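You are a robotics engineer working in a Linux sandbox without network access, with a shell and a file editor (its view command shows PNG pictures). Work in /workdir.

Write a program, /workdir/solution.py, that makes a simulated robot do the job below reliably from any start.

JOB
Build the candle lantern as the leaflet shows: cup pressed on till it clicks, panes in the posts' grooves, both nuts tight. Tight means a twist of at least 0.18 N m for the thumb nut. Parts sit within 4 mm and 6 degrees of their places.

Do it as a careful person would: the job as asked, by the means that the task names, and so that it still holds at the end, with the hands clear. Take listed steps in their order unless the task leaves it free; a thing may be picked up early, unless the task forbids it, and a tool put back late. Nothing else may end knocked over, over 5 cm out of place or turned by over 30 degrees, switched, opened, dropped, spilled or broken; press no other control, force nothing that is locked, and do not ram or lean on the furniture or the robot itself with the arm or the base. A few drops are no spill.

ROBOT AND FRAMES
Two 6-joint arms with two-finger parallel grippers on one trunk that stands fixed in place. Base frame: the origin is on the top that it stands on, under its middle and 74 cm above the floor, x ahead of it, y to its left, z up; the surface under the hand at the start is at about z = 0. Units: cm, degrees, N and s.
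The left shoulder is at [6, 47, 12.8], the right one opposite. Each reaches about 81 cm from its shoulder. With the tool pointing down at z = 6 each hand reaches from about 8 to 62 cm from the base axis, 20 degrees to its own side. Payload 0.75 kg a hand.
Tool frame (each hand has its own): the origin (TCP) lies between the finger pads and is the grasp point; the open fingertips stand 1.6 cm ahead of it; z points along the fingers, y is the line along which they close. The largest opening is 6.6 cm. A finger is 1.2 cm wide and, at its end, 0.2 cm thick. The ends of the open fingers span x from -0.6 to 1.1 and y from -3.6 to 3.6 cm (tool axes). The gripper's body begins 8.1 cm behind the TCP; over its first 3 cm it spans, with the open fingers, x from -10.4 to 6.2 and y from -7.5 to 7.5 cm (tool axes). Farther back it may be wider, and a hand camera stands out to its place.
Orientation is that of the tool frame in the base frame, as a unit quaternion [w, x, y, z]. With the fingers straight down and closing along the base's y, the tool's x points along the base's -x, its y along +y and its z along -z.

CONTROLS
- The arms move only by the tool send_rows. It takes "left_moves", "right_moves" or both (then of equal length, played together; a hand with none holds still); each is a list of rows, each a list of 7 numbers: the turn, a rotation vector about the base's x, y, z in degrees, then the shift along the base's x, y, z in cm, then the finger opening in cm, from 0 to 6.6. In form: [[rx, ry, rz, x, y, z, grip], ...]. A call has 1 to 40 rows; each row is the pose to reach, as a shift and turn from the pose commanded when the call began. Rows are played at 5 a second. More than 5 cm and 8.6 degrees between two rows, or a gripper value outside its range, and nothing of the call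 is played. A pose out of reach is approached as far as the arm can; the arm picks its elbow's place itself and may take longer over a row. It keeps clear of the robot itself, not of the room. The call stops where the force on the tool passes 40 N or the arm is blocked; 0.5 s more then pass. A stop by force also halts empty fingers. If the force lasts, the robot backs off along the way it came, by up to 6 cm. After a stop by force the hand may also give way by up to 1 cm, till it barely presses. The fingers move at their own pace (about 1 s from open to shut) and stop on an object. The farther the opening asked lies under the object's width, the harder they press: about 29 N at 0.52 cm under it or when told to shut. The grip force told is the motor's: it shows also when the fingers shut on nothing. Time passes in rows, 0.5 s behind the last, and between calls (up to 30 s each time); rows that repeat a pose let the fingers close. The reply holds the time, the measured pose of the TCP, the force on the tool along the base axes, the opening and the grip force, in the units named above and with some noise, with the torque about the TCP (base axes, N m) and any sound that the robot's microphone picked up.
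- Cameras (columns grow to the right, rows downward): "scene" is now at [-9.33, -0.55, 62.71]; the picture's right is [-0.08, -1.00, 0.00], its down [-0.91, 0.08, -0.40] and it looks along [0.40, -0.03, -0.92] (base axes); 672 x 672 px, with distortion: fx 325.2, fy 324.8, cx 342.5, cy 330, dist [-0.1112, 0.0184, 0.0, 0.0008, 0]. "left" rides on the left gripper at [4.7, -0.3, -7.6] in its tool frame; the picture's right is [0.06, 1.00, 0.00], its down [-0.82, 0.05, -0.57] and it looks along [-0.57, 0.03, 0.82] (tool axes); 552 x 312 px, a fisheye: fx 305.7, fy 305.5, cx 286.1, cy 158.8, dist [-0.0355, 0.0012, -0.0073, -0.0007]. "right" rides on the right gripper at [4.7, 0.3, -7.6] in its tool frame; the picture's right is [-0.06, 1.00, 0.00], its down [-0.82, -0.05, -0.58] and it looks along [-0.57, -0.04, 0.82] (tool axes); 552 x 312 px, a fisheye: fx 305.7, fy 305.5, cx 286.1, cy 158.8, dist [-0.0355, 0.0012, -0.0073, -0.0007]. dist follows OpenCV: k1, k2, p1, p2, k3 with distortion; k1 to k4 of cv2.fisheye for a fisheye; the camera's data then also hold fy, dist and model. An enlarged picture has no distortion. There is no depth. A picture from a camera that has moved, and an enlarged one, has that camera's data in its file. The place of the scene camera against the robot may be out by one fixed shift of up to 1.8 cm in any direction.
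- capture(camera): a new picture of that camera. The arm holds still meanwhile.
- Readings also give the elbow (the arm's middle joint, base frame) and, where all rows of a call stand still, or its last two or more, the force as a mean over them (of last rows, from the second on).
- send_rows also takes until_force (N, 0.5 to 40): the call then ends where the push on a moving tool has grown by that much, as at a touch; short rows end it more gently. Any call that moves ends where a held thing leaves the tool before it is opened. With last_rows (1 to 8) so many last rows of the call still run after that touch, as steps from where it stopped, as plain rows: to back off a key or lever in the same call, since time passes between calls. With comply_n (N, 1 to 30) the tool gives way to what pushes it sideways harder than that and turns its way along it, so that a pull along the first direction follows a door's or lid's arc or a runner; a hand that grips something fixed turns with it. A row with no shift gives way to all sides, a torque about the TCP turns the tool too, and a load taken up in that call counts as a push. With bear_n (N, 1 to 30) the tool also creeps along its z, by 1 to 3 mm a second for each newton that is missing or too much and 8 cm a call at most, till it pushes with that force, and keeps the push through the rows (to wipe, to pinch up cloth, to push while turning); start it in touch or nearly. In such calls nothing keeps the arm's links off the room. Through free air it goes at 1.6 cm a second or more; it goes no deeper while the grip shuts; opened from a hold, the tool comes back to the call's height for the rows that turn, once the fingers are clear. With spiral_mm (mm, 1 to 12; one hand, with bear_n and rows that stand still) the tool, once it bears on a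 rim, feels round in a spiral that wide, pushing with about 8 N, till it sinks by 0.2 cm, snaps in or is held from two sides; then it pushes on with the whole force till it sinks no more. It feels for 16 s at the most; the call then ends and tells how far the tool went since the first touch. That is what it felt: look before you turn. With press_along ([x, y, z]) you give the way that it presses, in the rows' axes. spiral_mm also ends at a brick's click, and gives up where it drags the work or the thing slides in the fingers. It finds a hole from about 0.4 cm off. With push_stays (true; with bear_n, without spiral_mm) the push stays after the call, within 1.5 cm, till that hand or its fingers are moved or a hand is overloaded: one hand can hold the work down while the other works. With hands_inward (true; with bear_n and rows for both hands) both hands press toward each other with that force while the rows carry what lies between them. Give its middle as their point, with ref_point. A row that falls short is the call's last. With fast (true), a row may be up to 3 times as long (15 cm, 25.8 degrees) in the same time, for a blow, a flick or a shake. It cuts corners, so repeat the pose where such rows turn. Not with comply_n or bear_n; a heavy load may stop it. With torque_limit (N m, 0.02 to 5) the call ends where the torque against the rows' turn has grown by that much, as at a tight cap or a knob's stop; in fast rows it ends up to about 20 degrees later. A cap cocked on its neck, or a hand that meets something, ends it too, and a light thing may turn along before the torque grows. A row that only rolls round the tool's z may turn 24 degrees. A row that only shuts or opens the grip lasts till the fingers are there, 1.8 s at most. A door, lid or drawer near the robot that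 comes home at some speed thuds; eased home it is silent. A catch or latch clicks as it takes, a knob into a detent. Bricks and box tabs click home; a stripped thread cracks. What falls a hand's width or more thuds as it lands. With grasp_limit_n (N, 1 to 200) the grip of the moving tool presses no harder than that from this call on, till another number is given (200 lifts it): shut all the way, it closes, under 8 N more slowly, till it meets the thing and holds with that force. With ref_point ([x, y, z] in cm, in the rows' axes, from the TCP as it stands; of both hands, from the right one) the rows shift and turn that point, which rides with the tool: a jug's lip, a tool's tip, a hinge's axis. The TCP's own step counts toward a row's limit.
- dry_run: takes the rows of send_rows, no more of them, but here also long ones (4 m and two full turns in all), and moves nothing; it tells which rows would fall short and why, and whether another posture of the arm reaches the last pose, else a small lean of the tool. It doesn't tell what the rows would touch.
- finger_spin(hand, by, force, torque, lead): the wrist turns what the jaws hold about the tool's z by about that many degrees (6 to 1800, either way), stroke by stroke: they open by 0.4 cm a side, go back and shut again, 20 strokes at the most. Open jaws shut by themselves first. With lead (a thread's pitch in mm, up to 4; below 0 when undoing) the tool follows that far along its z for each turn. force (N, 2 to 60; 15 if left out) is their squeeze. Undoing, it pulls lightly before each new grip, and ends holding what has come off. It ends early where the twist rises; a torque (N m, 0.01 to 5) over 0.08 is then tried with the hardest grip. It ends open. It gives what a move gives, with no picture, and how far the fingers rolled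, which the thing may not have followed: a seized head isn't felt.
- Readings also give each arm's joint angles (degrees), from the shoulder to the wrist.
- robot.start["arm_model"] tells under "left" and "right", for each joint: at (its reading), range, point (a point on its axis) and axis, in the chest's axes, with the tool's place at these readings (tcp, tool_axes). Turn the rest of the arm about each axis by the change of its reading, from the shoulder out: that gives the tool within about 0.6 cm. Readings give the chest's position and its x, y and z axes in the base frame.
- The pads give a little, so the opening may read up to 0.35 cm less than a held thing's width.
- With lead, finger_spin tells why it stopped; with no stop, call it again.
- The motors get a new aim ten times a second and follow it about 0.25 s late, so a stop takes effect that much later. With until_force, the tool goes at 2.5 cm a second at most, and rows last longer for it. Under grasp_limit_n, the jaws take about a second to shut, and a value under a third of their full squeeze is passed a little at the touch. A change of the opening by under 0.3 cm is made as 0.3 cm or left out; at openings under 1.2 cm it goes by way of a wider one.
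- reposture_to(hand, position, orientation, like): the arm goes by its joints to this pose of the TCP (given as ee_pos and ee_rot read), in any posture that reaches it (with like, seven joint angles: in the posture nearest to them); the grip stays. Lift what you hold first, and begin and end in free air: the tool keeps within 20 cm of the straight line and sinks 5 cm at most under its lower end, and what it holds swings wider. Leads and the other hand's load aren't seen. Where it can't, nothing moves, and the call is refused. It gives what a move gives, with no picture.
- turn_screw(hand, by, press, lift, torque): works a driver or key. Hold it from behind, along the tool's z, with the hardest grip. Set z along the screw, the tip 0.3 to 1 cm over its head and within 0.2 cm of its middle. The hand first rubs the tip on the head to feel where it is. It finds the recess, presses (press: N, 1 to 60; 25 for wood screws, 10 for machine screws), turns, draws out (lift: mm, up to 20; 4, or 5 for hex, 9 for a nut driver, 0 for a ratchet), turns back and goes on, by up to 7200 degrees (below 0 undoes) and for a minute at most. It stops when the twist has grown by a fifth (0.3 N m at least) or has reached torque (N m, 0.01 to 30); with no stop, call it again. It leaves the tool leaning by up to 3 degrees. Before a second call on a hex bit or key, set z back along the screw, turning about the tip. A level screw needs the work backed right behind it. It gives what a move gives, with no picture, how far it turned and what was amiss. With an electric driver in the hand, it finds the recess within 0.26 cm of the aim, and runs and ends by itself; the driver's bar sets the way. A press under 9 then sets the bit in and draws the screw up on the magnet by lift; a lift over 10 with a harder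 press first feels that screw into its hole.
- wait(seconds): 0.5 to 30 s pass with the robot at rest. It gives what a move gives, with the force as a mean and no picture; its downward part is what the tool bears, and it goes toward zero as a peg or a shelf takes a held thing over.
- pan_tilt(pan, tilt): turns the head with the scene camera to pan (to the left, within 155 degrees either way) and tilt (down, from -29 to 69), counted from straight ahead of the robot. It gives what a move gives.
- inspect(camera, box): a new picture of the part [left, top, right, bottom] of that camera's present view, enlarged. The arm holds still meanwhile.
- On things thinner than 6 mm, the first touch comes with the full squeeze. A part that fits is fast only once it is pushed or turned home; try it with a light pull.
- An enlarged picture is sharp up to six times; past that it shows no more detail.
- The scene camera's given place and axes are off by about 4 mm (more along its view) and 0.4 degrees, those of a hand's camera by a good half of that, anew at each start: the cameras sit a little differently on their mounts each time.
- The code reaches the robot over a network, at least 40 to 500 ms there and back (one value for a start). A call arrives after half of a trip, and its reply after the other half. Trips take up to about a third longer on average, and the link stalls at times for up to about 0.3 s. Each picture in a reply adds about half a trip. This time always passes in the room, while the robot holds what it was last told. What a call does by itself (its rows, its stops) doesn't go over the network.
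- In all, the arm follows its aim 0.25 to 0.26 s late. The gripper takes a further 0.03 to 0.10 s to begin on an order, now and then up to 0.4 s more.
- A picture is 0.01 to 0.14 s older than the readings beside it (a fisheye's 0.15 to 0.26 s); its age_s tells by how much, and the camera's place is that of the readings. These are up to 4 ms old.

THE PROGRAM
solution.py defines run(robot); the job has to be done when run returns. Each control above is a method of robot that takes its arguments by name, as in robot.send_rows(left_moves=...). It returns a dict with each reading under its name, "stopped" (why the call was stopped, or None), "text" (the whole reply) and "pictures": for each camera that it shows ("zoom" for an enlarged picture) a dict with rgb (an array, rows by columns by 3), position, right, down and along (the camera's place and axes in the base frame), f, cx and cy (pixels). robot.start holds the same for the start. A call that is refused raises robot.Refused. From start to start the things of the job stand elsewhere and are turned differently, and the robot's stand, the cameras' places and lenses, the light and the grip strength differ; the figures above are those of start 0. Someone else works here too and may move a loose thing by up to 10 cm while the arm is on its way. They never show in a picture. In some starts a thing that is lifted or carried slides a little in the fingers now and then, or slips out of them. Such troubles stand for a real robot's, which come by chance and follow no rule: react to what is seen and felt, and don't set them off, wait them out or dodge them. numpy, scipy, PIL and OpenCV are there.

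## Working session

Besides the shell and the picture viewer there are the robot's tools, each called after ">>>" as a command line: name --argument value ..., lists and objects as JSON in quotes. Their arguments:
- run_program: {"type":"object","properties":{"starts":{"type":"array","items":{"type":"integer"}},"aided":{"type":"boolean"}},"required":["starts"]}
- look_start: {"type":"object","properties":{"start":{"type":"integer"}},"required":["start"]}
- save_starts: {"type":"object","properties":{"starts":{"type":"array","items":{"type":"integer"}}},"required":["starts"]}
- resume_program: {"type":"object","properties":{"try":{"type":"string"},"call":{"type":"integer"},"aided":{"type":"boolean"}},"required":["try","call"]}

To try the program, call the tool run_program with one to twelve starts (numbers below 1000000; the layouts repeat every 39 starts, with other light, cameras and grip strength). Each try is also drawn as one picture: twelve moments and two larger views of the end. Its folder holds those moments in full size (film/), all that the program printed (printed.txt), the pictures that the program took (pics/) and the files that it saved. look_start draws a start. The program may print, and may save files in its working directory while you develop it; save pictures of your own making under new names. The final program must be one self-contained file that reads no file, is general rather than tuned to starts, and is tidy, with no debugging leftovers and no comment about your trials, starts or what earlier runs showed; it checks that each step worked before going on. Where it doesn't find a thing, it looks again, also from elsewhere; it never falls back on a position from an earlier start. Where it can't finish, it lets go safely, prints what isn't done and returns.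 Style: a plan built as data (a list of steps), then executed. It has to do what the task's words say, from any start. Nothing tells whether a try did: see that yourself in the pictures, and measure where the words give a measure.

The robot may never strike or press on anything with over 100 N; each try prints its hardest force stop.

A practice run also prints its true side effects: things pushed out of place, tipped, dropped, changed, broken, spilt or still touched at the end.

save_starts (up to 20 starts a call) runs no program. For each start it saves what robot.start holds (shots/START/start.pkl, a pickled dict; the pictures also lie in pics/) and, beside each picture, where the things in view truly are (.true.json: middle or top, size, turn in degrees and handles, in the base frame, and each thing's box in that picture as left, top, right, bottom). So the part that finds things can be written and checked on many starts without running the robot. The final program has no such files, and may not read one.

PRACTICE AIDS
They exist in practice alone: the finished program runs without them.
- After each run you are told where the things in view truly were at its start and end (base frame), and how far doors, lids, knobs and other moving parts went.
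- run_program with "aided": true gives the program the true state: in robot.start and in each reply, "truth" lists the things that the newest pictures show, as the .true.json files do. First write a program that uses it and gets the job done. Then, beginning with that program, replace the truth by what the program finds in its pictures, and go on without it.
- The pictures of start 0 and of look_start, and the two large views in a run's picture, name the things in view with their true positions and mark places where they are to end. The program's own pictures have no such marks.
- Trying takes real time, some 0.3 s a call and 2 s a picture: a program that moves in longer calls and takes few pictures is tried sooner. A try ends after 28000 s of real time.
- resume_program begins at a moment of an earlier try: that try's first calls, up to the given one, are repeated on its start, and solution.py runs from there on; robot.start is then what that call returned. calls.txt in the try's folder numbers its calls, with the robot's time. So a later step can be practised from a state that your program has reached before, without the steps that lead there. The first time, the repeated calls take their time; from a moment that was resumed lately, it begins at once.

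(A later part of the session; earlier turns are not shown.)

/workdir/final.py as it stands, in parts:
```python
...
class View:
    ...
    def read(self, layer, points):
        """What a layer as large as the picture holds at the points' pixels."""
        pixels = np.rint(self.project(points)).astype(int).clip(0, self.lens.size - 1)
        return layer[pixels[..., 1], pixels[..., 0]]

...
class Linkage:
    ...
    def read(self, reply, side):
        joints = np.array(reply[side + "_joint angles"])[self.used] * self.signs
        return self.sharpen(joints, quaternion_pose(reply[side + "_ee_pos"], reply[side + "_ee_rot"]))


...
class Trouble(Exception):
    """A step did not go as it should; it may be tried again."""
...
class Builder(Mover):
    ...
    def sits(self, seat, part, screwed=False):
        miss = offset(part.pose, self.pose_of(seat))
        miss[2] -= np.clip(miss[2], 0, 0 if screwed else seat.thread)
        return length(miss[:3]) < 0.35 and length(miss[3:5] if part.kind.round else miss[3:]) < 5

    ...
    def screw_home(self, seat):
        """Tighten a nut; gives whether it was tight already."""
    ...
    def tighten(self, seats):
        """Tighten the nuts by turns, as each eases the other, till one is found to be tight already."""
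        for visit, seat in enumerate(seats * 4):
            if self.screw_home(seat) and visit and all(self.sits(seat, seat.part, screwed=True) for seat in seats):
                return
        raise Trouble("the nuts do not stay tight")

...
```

```bash
cd /workdir && ls -la src && grep -n "def tighten" -A90 src/*.py | head -220
```

```text
total 192
drwxr-xr-x  2 agent agent  4096 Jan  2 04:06 .
drwxr-xr-x 18 agent agent  4096 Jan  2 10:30 ..
-rw-r--r--  1 agent agent  2433 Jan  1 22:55 a_geom.py
-rw-r--r--  1 agent agent  6688 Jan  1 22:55 b_shape.py
-rw-r--r--  1 agent agent  9981 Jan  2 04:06 c_parts.py
-rw-r--r--  1 agent agent 17026 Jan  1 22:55 d_view.py
-rw-r--r--  1 agent agent  8135 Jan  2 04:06 e_kin.py
-rw-r--r--  1 agent agent 11044 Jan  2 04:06 f_arm.py
-rw-r--r--  1 agent agent  6553 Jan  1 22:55 g_plan.py
-rw-r--r--  1 agent agent 11163 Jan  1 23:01 h_sight.py
-rw-r--r--  1 agent agent  6728 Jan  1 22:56 i_hunt.py
-rw-r--r--  1 agent agent  8981 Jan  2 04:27 j_job.py
-rw-r--r--  1 agent agent 19600 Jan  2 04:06 k_move.py
-rw-r--r--  1 agent agent 32703 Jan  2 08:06 l_build.py
-rw-r--r--  1 agent agent  4197 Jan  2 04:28 l_fallen.py
-rw-r--r--  1 agent agent 13152 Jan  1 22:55 l_flat.py
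-rw-r--r--  1 agent agent  3671 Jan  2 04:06 m_plan.py
src/l_build.py:437:    def tighten(self, seats):
src/l_build.py-438-        """Tighten the nuts by turns, as each eases the other, till one is found to be tight already."""
src/l_build.py-439-        for visit, seat in enumerate(seats * 4):
src/l_build.py-440-            if self.screw_home(seat) and visit and all(self.sits(seat, seat.part, screwed=True) for seat in seats):
src/l_build.py-441-                return
src/l_build.py-442-        raise Trouble("the nuts do not stay tight")
src/l_build.py-443-
src/l_build.py-444-    # ------------------------------------------------------------ trouble, and the end
src/l_build.py-445-
src/l_build.py-446-    def back_off(self, arm):
src/l_build.py-447-        """Draw a hand out of the work: an empty one along its fingers, a full one upward."""
src/l_build.py-448-        if arm.held and arm.width < arm.held.kind.width_in(arm.held.grip) * 0.5:
src/l_build.py-449-            self.forget(arm.held)
src/l_build.py-450-            arm.held.attach(None)
src/l_build.py-451-            arm.held = None
src/l_build.py-452-        if not arm.held and arm.opening < arm.width + 0.3 and arm.opening < WIDE:
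src/l_build.py-453-            self.rig.grip([arm], min(arm.width + 1.0, WIDE))
src/l_build.py-454-        for _ in range(10):
src/l_build.py-455-            way = Z if arm.held else -arm.hand.pose[:3, 2]
src/l_build.py-456-            path = arm.line(shifted(arm.hand.pose, 2 * way))
src/l_build.py-457-            if path is None or self.space(arm).clearance(arm.joints) > 1.2:
src/l_build.py-458-                break
src/l_build.py-459-            self.rig.drive({arm: path}, 0.8)
src/l_build.py-460-
src/l_build.py-461-    def look_below(self, part):
src/l_build.py-462-        """Look whether a part that has left the fingers has dropped back into its rack, or on into its seat."""
src/l_build.py-463-        (parent, local), (_, seat, taken), lost_at = part.home, self.under_way, part.pose
src/l_build.py-464-        places = [(parent, parent.pose @ local)] if parent else []
src/l_build.py-465-        if taken is part and length((self.pose_of(seat) - lost_at)[:2, 3]) < 4:
src/l_build.py-466-            places += [(self.base, self.pose_of(seat) @ pose(rise * Z)) for rise in (THREAD * seat.thread, *seat.entries)]
src/l_build.py-467-        for part.parent, part.pose in places:
src/l_build.py-468-            if self.sight.measure(None, [self.sight.view(None, outline_points([part]))], [part], [Loose(part, 0.1, 1.5)]):
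src/l_build.py-469-                self.things.append(part)
src/l_build.py-470-                return
src/l_build.py-471-        part.parent, part.pose = None, lost_at
src/l_build.py-472-
src/l_build.py-473-    def put_back(self, arm):
src/l_build.py-474-        """Put the held part into its rack, if it has one, or else on the table."""
src/l_build.py-475-        part, (parent, local) = arm.held, arm.held.home
src/l_build.py-476-        if part.rack:
src/l_build.py-477-            parent, local = part.rack, inv(part.rack.pose) @ Righter(self, part, arm).best_slot(part.grip)
src/l_build.py-478-            depth = parent.kind.height - apply(local, part.shape.cloud)[:, 2].min()
src/l_build.py-479-            self.insert(arm, Seat("slot", part.kind, local, [depth], rack=parent))
src/l_build.py-480-        else:
src/l_build.py-481-            self.lower(arm, self.spot_for(arm) if parent else local)
src/l_build.py-482-        self.release(arm, part.rack)
src/l_build.py-483-
src/l_build.py-484-    def beside(self, part):
src/l_build.py-485-        """The nearest of the loose parts that stand close by a part, or None."""
src/l_build.py-486-        gaps = {other: gap(part.shape, part.pose, other.shape, other.pose)
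src/l_build.py-487-                for other in self.parts() if movable(other) and not other.fallen()}
src/l_build.py-488-        return min((other for other in gaps if gaps[other] < 2.5), key=gaps.get, default=None)
src/l_build.py-489-
src/l_build.py-490-    def stand_up(self, part):
src/l_build.py-491-        """Right a fallen part; a post or a pane goes back into its rack."""
src/l_build.py-492-        for _ in range(10):
src/l_build.py-493-            part.pose, way = Righter.best_way(self, part)
src/l_build.py-494-            log('STAND', part.name, fmt(part.pose), *((way.arm.side, round(way.cost, 1), fmt(way.goal), 'tilt', 180 - lean_of(part.pose @ way.grip).round()) if way else ()))
src/l_build.py-495-            if way:
src/l_build.py-496-                self.pick(way)
src/l_build.py-497-                if part.rack and lean_of(way.goal) < 5:
src/l_build.py-498-                    self.put_back(way.arm)
src/l_build.py-499-                else:
src/l_build.py-500-                    self.put_down(way.arm, way.goal)
src/l_build.py-501-            elif part.kind is GLASS:
src/l_build.py-502-                Raiser(self, part).go_on()
src/l_build.py-503-            elif neighbour := self.beside(part):
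src/l_build.py-504-                self.shift(neighbour, self.glazier())
src/l_build.py-505-            else:
src/l_build.py-506-                self.doubt(part)
src/l_build.py-507-                break
src/l_build.py-508-            if not part.fallen():
src/l_build.py-509-                return
src/l_build.py-510-        raise Trouble(f"there is no way to stand the {part.name} up")
src/l_build.py-511-
src/l_build.py-512-    def vacate(self, seat):
src/l_build.py-513-        seat.part = None
src/l_build.py-514-        self.filled.remove(seat)
src/l_build.py-515-
src/l_build.py-516-    def take_off(self, part):
src/l_build.py-517-        """Take a part off the lantern, into its rack or onto the table."""
src/l_build.py-518-        for seat in [seat for seat in self.filled if seat.part is part]:
src/l_build.py-519-            if seat.thread:
src/l_build.py-520-                self.run_up(seat)
src/l_build.py-521-            self.vacate(seat)
src/l_build.py-522-        for arm in self.arms:
src/l_build.py-523-            self.back_off(arm)
src/l_build.py-524-        if not part.rack:
src/l_build.py-525-            return self.shift(part, self.glazier())
src/l_build.py-526-        way = cheapest(self.way(part, slot) for slot in Righter(self, part, self.left).goals(None, 0))
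src/l_build.py-527-        if not way:
```

```bash
cd /workdir && sed -n 300,445p src/l_build.py; sed -n 305,345p runs/082_start172/log.txt
```

```text
        arm, seat, part = self.under_way
        if arm.held:
            self.rig.heard = ""
            self.insert(arm, seat)
            if seat.kind is CUP:
                self.click_home(arm)
                part.pose = self.pose_of(seat)
            self.release(arm, self.base)
            views = self.work_views(arm, part, self.base)
            if not self.sits(seat, part):
                places = [part.local, inv(self.base.pose) @ self.pose_of(seat) @ pose(THREAD * seat.thread * Z)]
                self.sight.likeliest(views, [part], places, lambda: Loose(part, 0.15, 1.5))
            self.look_at_work(arm, part, 1.0, views)
        log('DONE', seat.name, offset(part.pose, self.pose_of(seat)))
        if not self.sits(seat, part):
            raise Trouble(f"the {part.name} does not sit right")
        seat.part, self.under_way = part, (None, None, None)
        self.filled.append(seat)

    def sits(self, seat, part, screwed=False):
        miss = offset(part.pose, self.pose_of(seat))
        miss[2] -= np.clip(miss[2], 0, 0 if screwed else seat.thread)
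        return length(miss[:3]) < 0.35 and length(miss[3:5] if part.kind.round else miss[3:]) < 5

    # ------------------------------------------------------------ screwing

    def roll_room(self, arm, seat):
        """The heading, on the base, in the middle of the widest roll that the hand has at a nut; and that roll."""
        place = apply(self.base.pose @ seat.frame, 2.2 * Z)
        space, bearing = self.space(arm, [seat.part, *self.rig.bodies()], opening=AJAR), bearing_of(arm, place)
        joints = arm.linkage.solve(pose(place, hand_down(bearing)))
        if joints is not None:
            rolls = np.arange(-160, 161, 5)
            room = np.array([space.clearance(joints + roll * np.eye(6)[5]) for roll in rolls])
            for span in (80, 70, 60, 50, 40):
                least = np.lib.stride_tricks.sliding_window_view(room, span // 5 + 1).min(1)
                if least.max() > 0.2:
                    return bearing - rolls[least.argmax()] - span / 2 - yaw_of(self.base.pose), span
        raise Trouble(f"the {arm.side} hand has no room to turn the {seat.name}")

    def nut_grip(self, seat, roll=0.0, inset=0.0):
        """The tool at a nut, which lies inset along the pads from the axis of the roll."""
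        heading = yaw_of(self.base.pose) + seat.swing[0]
        return pose(seat.part.place + 2.0 * Z + inset * rot(heading * Z) @ X, hand_down(heading - roll))

    def reach_nut(self, seat):
        """Bring the open fingers round a nut; gives the arm and its roll."""
        arm = min(self.arms, key=lambda arm: seat.stretch(arm, self.base.pose))
        seat.swing = seat.swing or self.roll_room(arm, seat)
        if length(arm.hand.place - self.nut_grip(seat)[:3, 3]) > 0.7:
            self.back_off(arm)
            arm.opening = AJAR
            self.hover(arm, [NUT.clear_of(self.nut_grip(seat), 1.5)])
            self.look_at_work(arm, seat.part, 1.0)
            self.rig.slide(arm, NUT.clear_of(self.nut_grip(seat), 0.5))
            self.rig.settle(arm, NUT.clear_of(self.nut_grip(seat), 0.5), within=0.12)
            if self.rig.creep(arm, self.nut_grip(seat), step=0.5) > 0.4:
                raise Trouble(f"the fingers do not get round the {seat.name}")
        return arm, seat.swing[1]

    def wind_up(self, arm, seat, inset, sense=1):
        """Centre the open fingers on a nut, at the start of their roll."""
        tool, arm.opening = self.nut_grip(seat, -sense * seat.swing[1] / 2, inset), AJAR
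        self.rig.slide(arm, tool, 4.0)
        self.rig.settle(arm, tool)
        self.rig.ease(arm)

    def gap_under(self, seat):
        return apply(inv(self.deck.pose), seat.part.place)[2] - FRAME - FOOT

    def spin(self, seat, strokes):
        """Turn a nut by some quick strokes, down or, below 0, up."""
        (arm, span), sense = self.reach_nut(seat), np.sign(strokes)
        step = sense * span / 4
        stroke = [(0, 0.0), *[(step, 0.0)] * 4, (0, 0.0), (0, AJAR), *[(-step, AJAR)] * 4]
        self.wind_up(arm, seat, PAD / 3, sense)
        for count in ((abs(strokes) + 1) // 2, abs(strokes) // 2):
            if self.rig.roll(arm, stroke * count + [(0, AJAR)] * 2):
                raise Trouble(f"the {seat.name} does not turn freely")
        rise = min(-strokes * PITCH * span / 360, max(THREAD - self.gap_under(seat), 0))
        seat.part.local = shifted(seat.part.local, rise * Z)
        self.look_at_work(arm, seat.part, 0.7)

    def run_down(self, seat):
        """Run a nut down till it is just short of the strap."""
        advance = PITCH * self.reach_nut(seat)[1] / 360
        for _ in range(12):
            strokes = min(6, round((self.gap_under(seat) - SHORT) / advance))
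            log('screw', seat.name, round(self.gap_under(seat), 2), seat.swing[1])
            if strokes < 2:
                return
            self.spin(seat, strokes)
        raise Trouble(f"the {seat.name} does not run down")

    def run_up(self, seat):
        """Undo a nut till it is near the end of its thread, and then by four more turns."""
        beyond = 0
        for _ in range(16):
            self.spin(seat, -6)
            log('unscrew', seat.name, round(self.gap_under(seat), 2), seat.swing[1])
            beyond += 6 * seat.swing[1] * (self.gap_under(seat) > THREAD - 0.28)
            if beyond >= 4 * 360:
                return
        raise Trouble(f"the {seat.name} does not come off")

    def twist(self, arm, span, limit):
        """A stroke in steps, till the nut resists a twist of limit or slides off the pads.

        Gives the twist after each step, and whether the nut has stayed between the pads.
        """
        felt, rolled, held = [0.0], 0, True
        while rolled < span and felt[-1] < limit and held:
            step = min(10 if felt[-1] > limit - 0.06 else 20, span - rolled)
            if self.rig.roll(arm, [(0, 0.0), (step, 0.0), (0, 0.0), (0, 0.0)]):
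                raise Trouble("the fingers lose the nut")
            rolled, held = rolled + step, arm.width > NUT.width - 0.27
            felt.append(arm.moment[2])
        log('   twist', limit, rolled, np.array(felt[1:]), 'w', arm.width)
        self.rig.roll(arm, [(0, AJAR), *[(-rolled / 4, AJAR)] * 4, (0, AJAR), (0, AJAR)])
        return felt[1:], held

    def screw_home(self, seat):
        """Tighten a nut; gives whether it was tight already."""
        (arm, span), peaks = self.reach_nut(seat), []
        for stroke in range(14):
            self.wind_up(arm, seat, PAD)
            felt, held = self.twist(arm, span, FIRM if stroke else TIGHT)
            if not stroke and max(felt[:2]) >= TIGHT:
                return True
            seat.part.local = shifted(seat.part.local, -np.clip(self.gap_under(seat), 0, PITCH * span / 360) * Z)
            peaks.append(max(felt))
            if stroke % 4 == 3 or not held:
                self.look_at_work(arm, seat.part, 0.7 if held else 2.0)
            if peaks[-1] >= FIRM or sum(peak >= TIGHT for peak in peaks) == 3:
                return False
        raise Trouble(f"the {seat.name} does not get tight")

    def tighten(self, seats):
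        """Tighten the nuts by turns, as each eases the other, till one is found to be tight already."""
        for visit, seat in enumerate(seats * 4):
            if self.screw_home(seat) and visit and all(self.sits(seat, seat.part, screwed=True) for seat in seats):
                return
        raise Trouble("the nuts do not stay tight")

    # ------------------------------------------------------------ trouble, and the end

[863 1673s] look r OK nut 0.83/85 base 0.83/167 frame 0.88/300 hood 0.93/163 | hand [ 0.02 -0.03 -0.05 -0.06  0.   -0.02] | nut [-0.    0.   -0.01  0.07  0.07  0.01] | base [-0.02  0.01  0.    0.   -0.   -0.08] 1.0s
[863 1673s] screw nut 2 0.49 80
[872 1704s] look r OK nut 0.84/83 base 0.84/164 frame 0.87/299 hood 0.92/160 | hand [ 0.    0.01  0.04  0.   -0.01  0.01] | nut [-0.    0.01 -0.02 -0.06  0.16  0.05] | base [-0.04  0.04 -0.    0.   -0.   -0.25] 0.9s
[872 1704s] screw nut 2 0.35 80
[879 1730s] look r OK nut 0.84/86 base 0.82/177 frame 0.87/284 hood 0.90/154 | hand [ 0.01  0.01 -0.01  0.01 -0.02 -0.02] | nut [-0.01 -0.01  0.01 -0.31 -0.06 -0.07] | base [-0.04  0.02 -0.   -0.    0.   -0.23] 0.9s
[879 1730s] screw nut 2 0.23 80
[887 1759s] look r OK nut 0.78/85 base 0.80/178 frame 0.87/287 hood 0.91/156 | hand [-0.02 -0.01 -0.   -0.   -0.01 -0.02] | nut [ 0.01  0.    0.    0.19 -0.1   0.03] | base [-0.05  0.02 -0.    0.    0.   -0.15] 0.9s
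[887 1759s] screw nut 2 0.1 80
[887 1759s] ===== check the nuts  cpu 101 rss 233 11:12
[892 1772s] AUDIT base 0.86/162 frame 0.91/281 hood 0.90/230 strap 0.65/256 cup 0.00/0 candle 0.00/0 nut 0.84/61 nut 0.85/76 post 0.74/71 post 0.82/49 post 0.00/0 post 0.00/0 pane 0.00/0 pane 0.86/23 pane 0.00/0 pane 0.00/0
[892 1772s] ===== tighten the nuts  cpu 101 rss 233 11:13
[896 1781s] look r OK nut 0.84/96 base 0.82/204 frame 0.86/304 hood 0.87/232 | hand [ 0.01 -0.    0.    0.12  0.05  0.03] | nut [ 0.02 -0.02  0.   -0.12 -0.12 -0.08] | base [-0.    0.   -0.   -0.   -0.   -0.03] 1.0s
[910 1808s]    twist 0.23 80 [0.03 0.06 0.05 0.05] w 2.34
[917 1822s]    twist 0.28 80 [0.03 0.02 0.03 0.02] w 2.41
[927 1840s]    twist 0.28 80 [ 0.02  0.06  0.04 -0.02] w 2.38
[936 1856s]    twist 0.28 80 [0.04 0.05 0.06 0.06] w 2.38
[939 1860s] look r OK nut 0.76/82 base 0.78/178 frame 0.86/283 hood 0.91/154 | hand [ 0.02  0.   -0.01 -0.1  -0.05 -0.04] | nut [-0.01  0.02 -0.01  0.03  0.24  0.07] | base [-0.04 -0.    0.    0.   -0.   -0.11] 0.9s
[945 1872s]    twist 0.28 80 [0.09 0.16 0.14 0.22] w 2.41
[953 1887s]    twist 0.28 60 [0.23 0.22 0.24 0.32] w 2.34
[961 1905s] look r OK nut 0.86/92 base 0.79/186 frame 0.86/411 hood 0.86/318 | hand [ 0.05  0.01 -0.02  0.1   0.08  0.06] | nut [ 0.02 -0.02 -0.02 -0.15 -0.35 -0.02] | base [-0.05  0.05  0.    0.   -0.   -0.37] 1.0s
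[973 1929s]    twist 0.23 70 [0.11 0.09 0.11 0.49] w 2.34
[981 1947s] look r OK nut 0.82/118 base 0.80/194 frame 0.86/312 hood 0.86/221 | hand [-0.07 -0.01  0.06  0.03  0.    0.03] | nut [ 0.01  0.01 -0.01  0.17  0.03  0.03] | base [-0.04 -0.25 -0.    0.   -0.   -1.11] 1.0s
[990 1966s]    twist 0.23 40 [0.12 0.38] w 2.38
[991 1968s] ===== check the lantern  cpu 106 rss 233 11:18
[998 1984s] look r OK nut 0.86/72 base 0.78/193 frame 0.87/417 hood 0.87/320 | hand [ 0.04  0.02 -0.03 -0.02 -0.02  0.03] | nut [-0.02 -0.01 -0.02 -0.24  0.14  0.02] | base [ 0.01 -0.02  0.    0.   -0.    0.06] 1.0s
[1009 2006s]    twist 0.2 70 [0.08 0.11 0.13 0.14] w 2.34
[1010 2009s] VERIFY [0.08 0.11 0.13 0.14]
[1017 2026s] look r OK nut 0.78/119 base 0.79/194 frame 0.86/316 hood 0.86/225 | hand [-0.04 -0.01  0.02  0.02  0.03 -0.02] | nut [ 0.01  0.    0.    0.13 -0.15  0.11] | base [-0.07 -0.25 -0.    0.    0.   -1.15] 1.0s
[1032 2055s]    twist 0.2 20 [0.3] w 2.41
[1033 2057s] VERIFY [0.3]
[1039 2071s] AUDIT base 0.83/163 frame 0.91/284 hood 0.91/228 strap 0.64/250 cup 0.00/0 candle 0.00/0 nut 0.89/58 nut 0.84/72 post 0.80/69 post 0.79/48 post 0.00/0 post 0.00/0 pane 0.00/0 pane 0.83/22 pane 0.00/0 pane 0.00/0
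```

```bash
cd /workdir; cat src/m_plan.py
```

```text
# ---------------------------------------------------------------- the plan

def make_plan():
    """The steps, each a name, a method of the builder and its arguments, in the leaflet's order."""
    top, deck = BOARD + POST, BOARD + POST + FRAME
    cup = Seat("cup", CUP, flat(0, 0, 0, BOARD), [0.7])
    candle = Seat("candle", CANDLE, flat(0, 0, 0, BOARD + 1.4), [2.0])
    posts = [Seat(f"post {k + 1}", CORNER_POST, flat(a * SOCKET, b * SOCKET, 180 + 90 * k, BOARD), [TENON])
             for k, (a, b) in enumerate(CORNERS)]
    panes = [Seat(f"pane {k + 1}", GLASS, flat(0, 0, 90 * k) @ flat(0, SOCKET, 0, BOARD), [POST + TENON, POST],
                  [(posts[k], (0.7, 0, POST)), (posts[(k + 1) % 4], (0, 0.7, POST))]) for k in range(4)]
    frame = Seat("top frame", TOP_FRAME, flat(0, 0, 0, top), [ROD_TOP - top, TENON])
    hood = Seat("hood", HOOD, flat(0, 0, 0, deck - 0.8), [0.8], [(frame, 3 * X), (frame, -3 * X)])
    strap = Seat("strap", STRAP, flat(0, 0, 0, deck), [ROD_TOP - deck])
    nuts = [Seat(f"nut {k + 1}", NUT, flat(x, 0, 0, deck + FOOT), [ROD_TOP - deck - FOOT], thread=1.0)
            for k, x in enumerate((ROD, -ROD))]
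    lower, upper = [cup, candle, *posts], [*panes, frame, hood, strap, *nuts]
    return [
        ("clear the view", Builder.wake),
        ("find the parts", Builder.survey),
        ("learn the arms' errors", Builder.calibrate),
        ("find the hidden parts", Builder.search),
        ("press the cup on", Builder.install, [cup], lower),
        ("put the candle in", Builder.install, [candle], lower),
        ("make room round the base", Builder.make_room),
        *[(f"put post {k + 1} in", Builder.install, posts, lower) for k in range(4)],
        ("check the posts", Builder.audit),
        *[(f"slide pane {k + 1} in", Builder.install, panes, upper) for k in range(4)],
        ("check the panes", Builder.audit),
        ("put the top frame on", Builder.install, [frame], upper),
        ("put the hood in", Builder.install, [hood], upper),
        ("put the strap on", Builder.install, [strap], upper),
        ("check the top", Builder.audit),
        *[(f"set nut {k + 1} on its rod", Builder.install, nuts, upper) for k in range(2)],
        # A nut tightened alone would lever the frame off the posts, so both are run down first.
        *[(f"run nut {k + 1} down", Builder.run_down, nuts[k]) for k in range(2)],
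        ("check the nuts", Builder.audit),
        ("tighten the nuts", Builder.tighten, nuts[::-1]),
        ("check the lantern", Builder.audit),
    ]


def carry_out(builder, step, tries=10):
    """Do a step, regrouping after each trouble; gives whether it is done."""
    name, action, *arguments = step
    for attempt in range(tries):
        try:
            if attempt:
                builder.regroup(afresh=attempt % 3 == 0)
                builder.audit()
            action(builder, *arguments)
            return True
        except (Trouble, builder.rig.robot.Refused) as trouble:
            print(f"{name}: {trouble}")
    return False


def run(robot):
    builder, plan = Builder(robot), make_plan()
    steps, first = list(plan), [step[1] for step in plan].index(Builder.install)
    for _ in range(5):
        try:
            while steps and carry_out(builder, steps[0]):
                del steps[0]
            break
        except Setback as setback:
            print(setback)
            steps = plan[first:]
    if steps:
        for _ in range(3):
            if carry_out(builder, ("let go", Builder.give_up), 1):
                break
        print("not done:", "; ".join(name for name, *_ in steps))
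    else:
        print("the lantern is built")
```

```bash
cd /workdir && python3 - <<'EOF'
p='src/l_build.py'
s=open(p).read()
old=s[s.index("    def tighten(self, seats):"):s.index("    # ------------------------------------------------------------ trouble, and the end")]
new='''    def tighten(self, seats):
        """Tighten the nuts by turns, as each eases the other, till both are found to be tight already."""
        in_a_row = 0
        for seat in seats * 6:
            in_a_row = in_a_row + 1 if self.screw_home(seat) else 0
            if in_a_row >= len(seats) and all(self.sits(seat, seat.part, screwed=True) for seat in seats):
                return
        raise Trouble("the nuts do not stay tight")

'''
s=s.replace(old,new)
open(p,'w').write(s)
EOF
python3 build.py && cp final.py solution.py && python3 -c "import ast;ast.parse(open('solution.py').read())" && grep -n "TIGHT\b.*=\|FIRM\b.*=" solution.py | head; grep -n "open(\|log(\|spy(\|truth" solution.py | head
```

```text
3100 lines; long: []
2151:TIGHT = 0.23   # the twist, in N m and with the wrist's friction, that a tight nut resists
2152:FIRM = 0.28    # the twist that a nut is given, if the fingers do not slip first
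2549:            if peaks[-1] >= FIRM or sum(peak >= TIGHT for peak in peaks) == 3:
```

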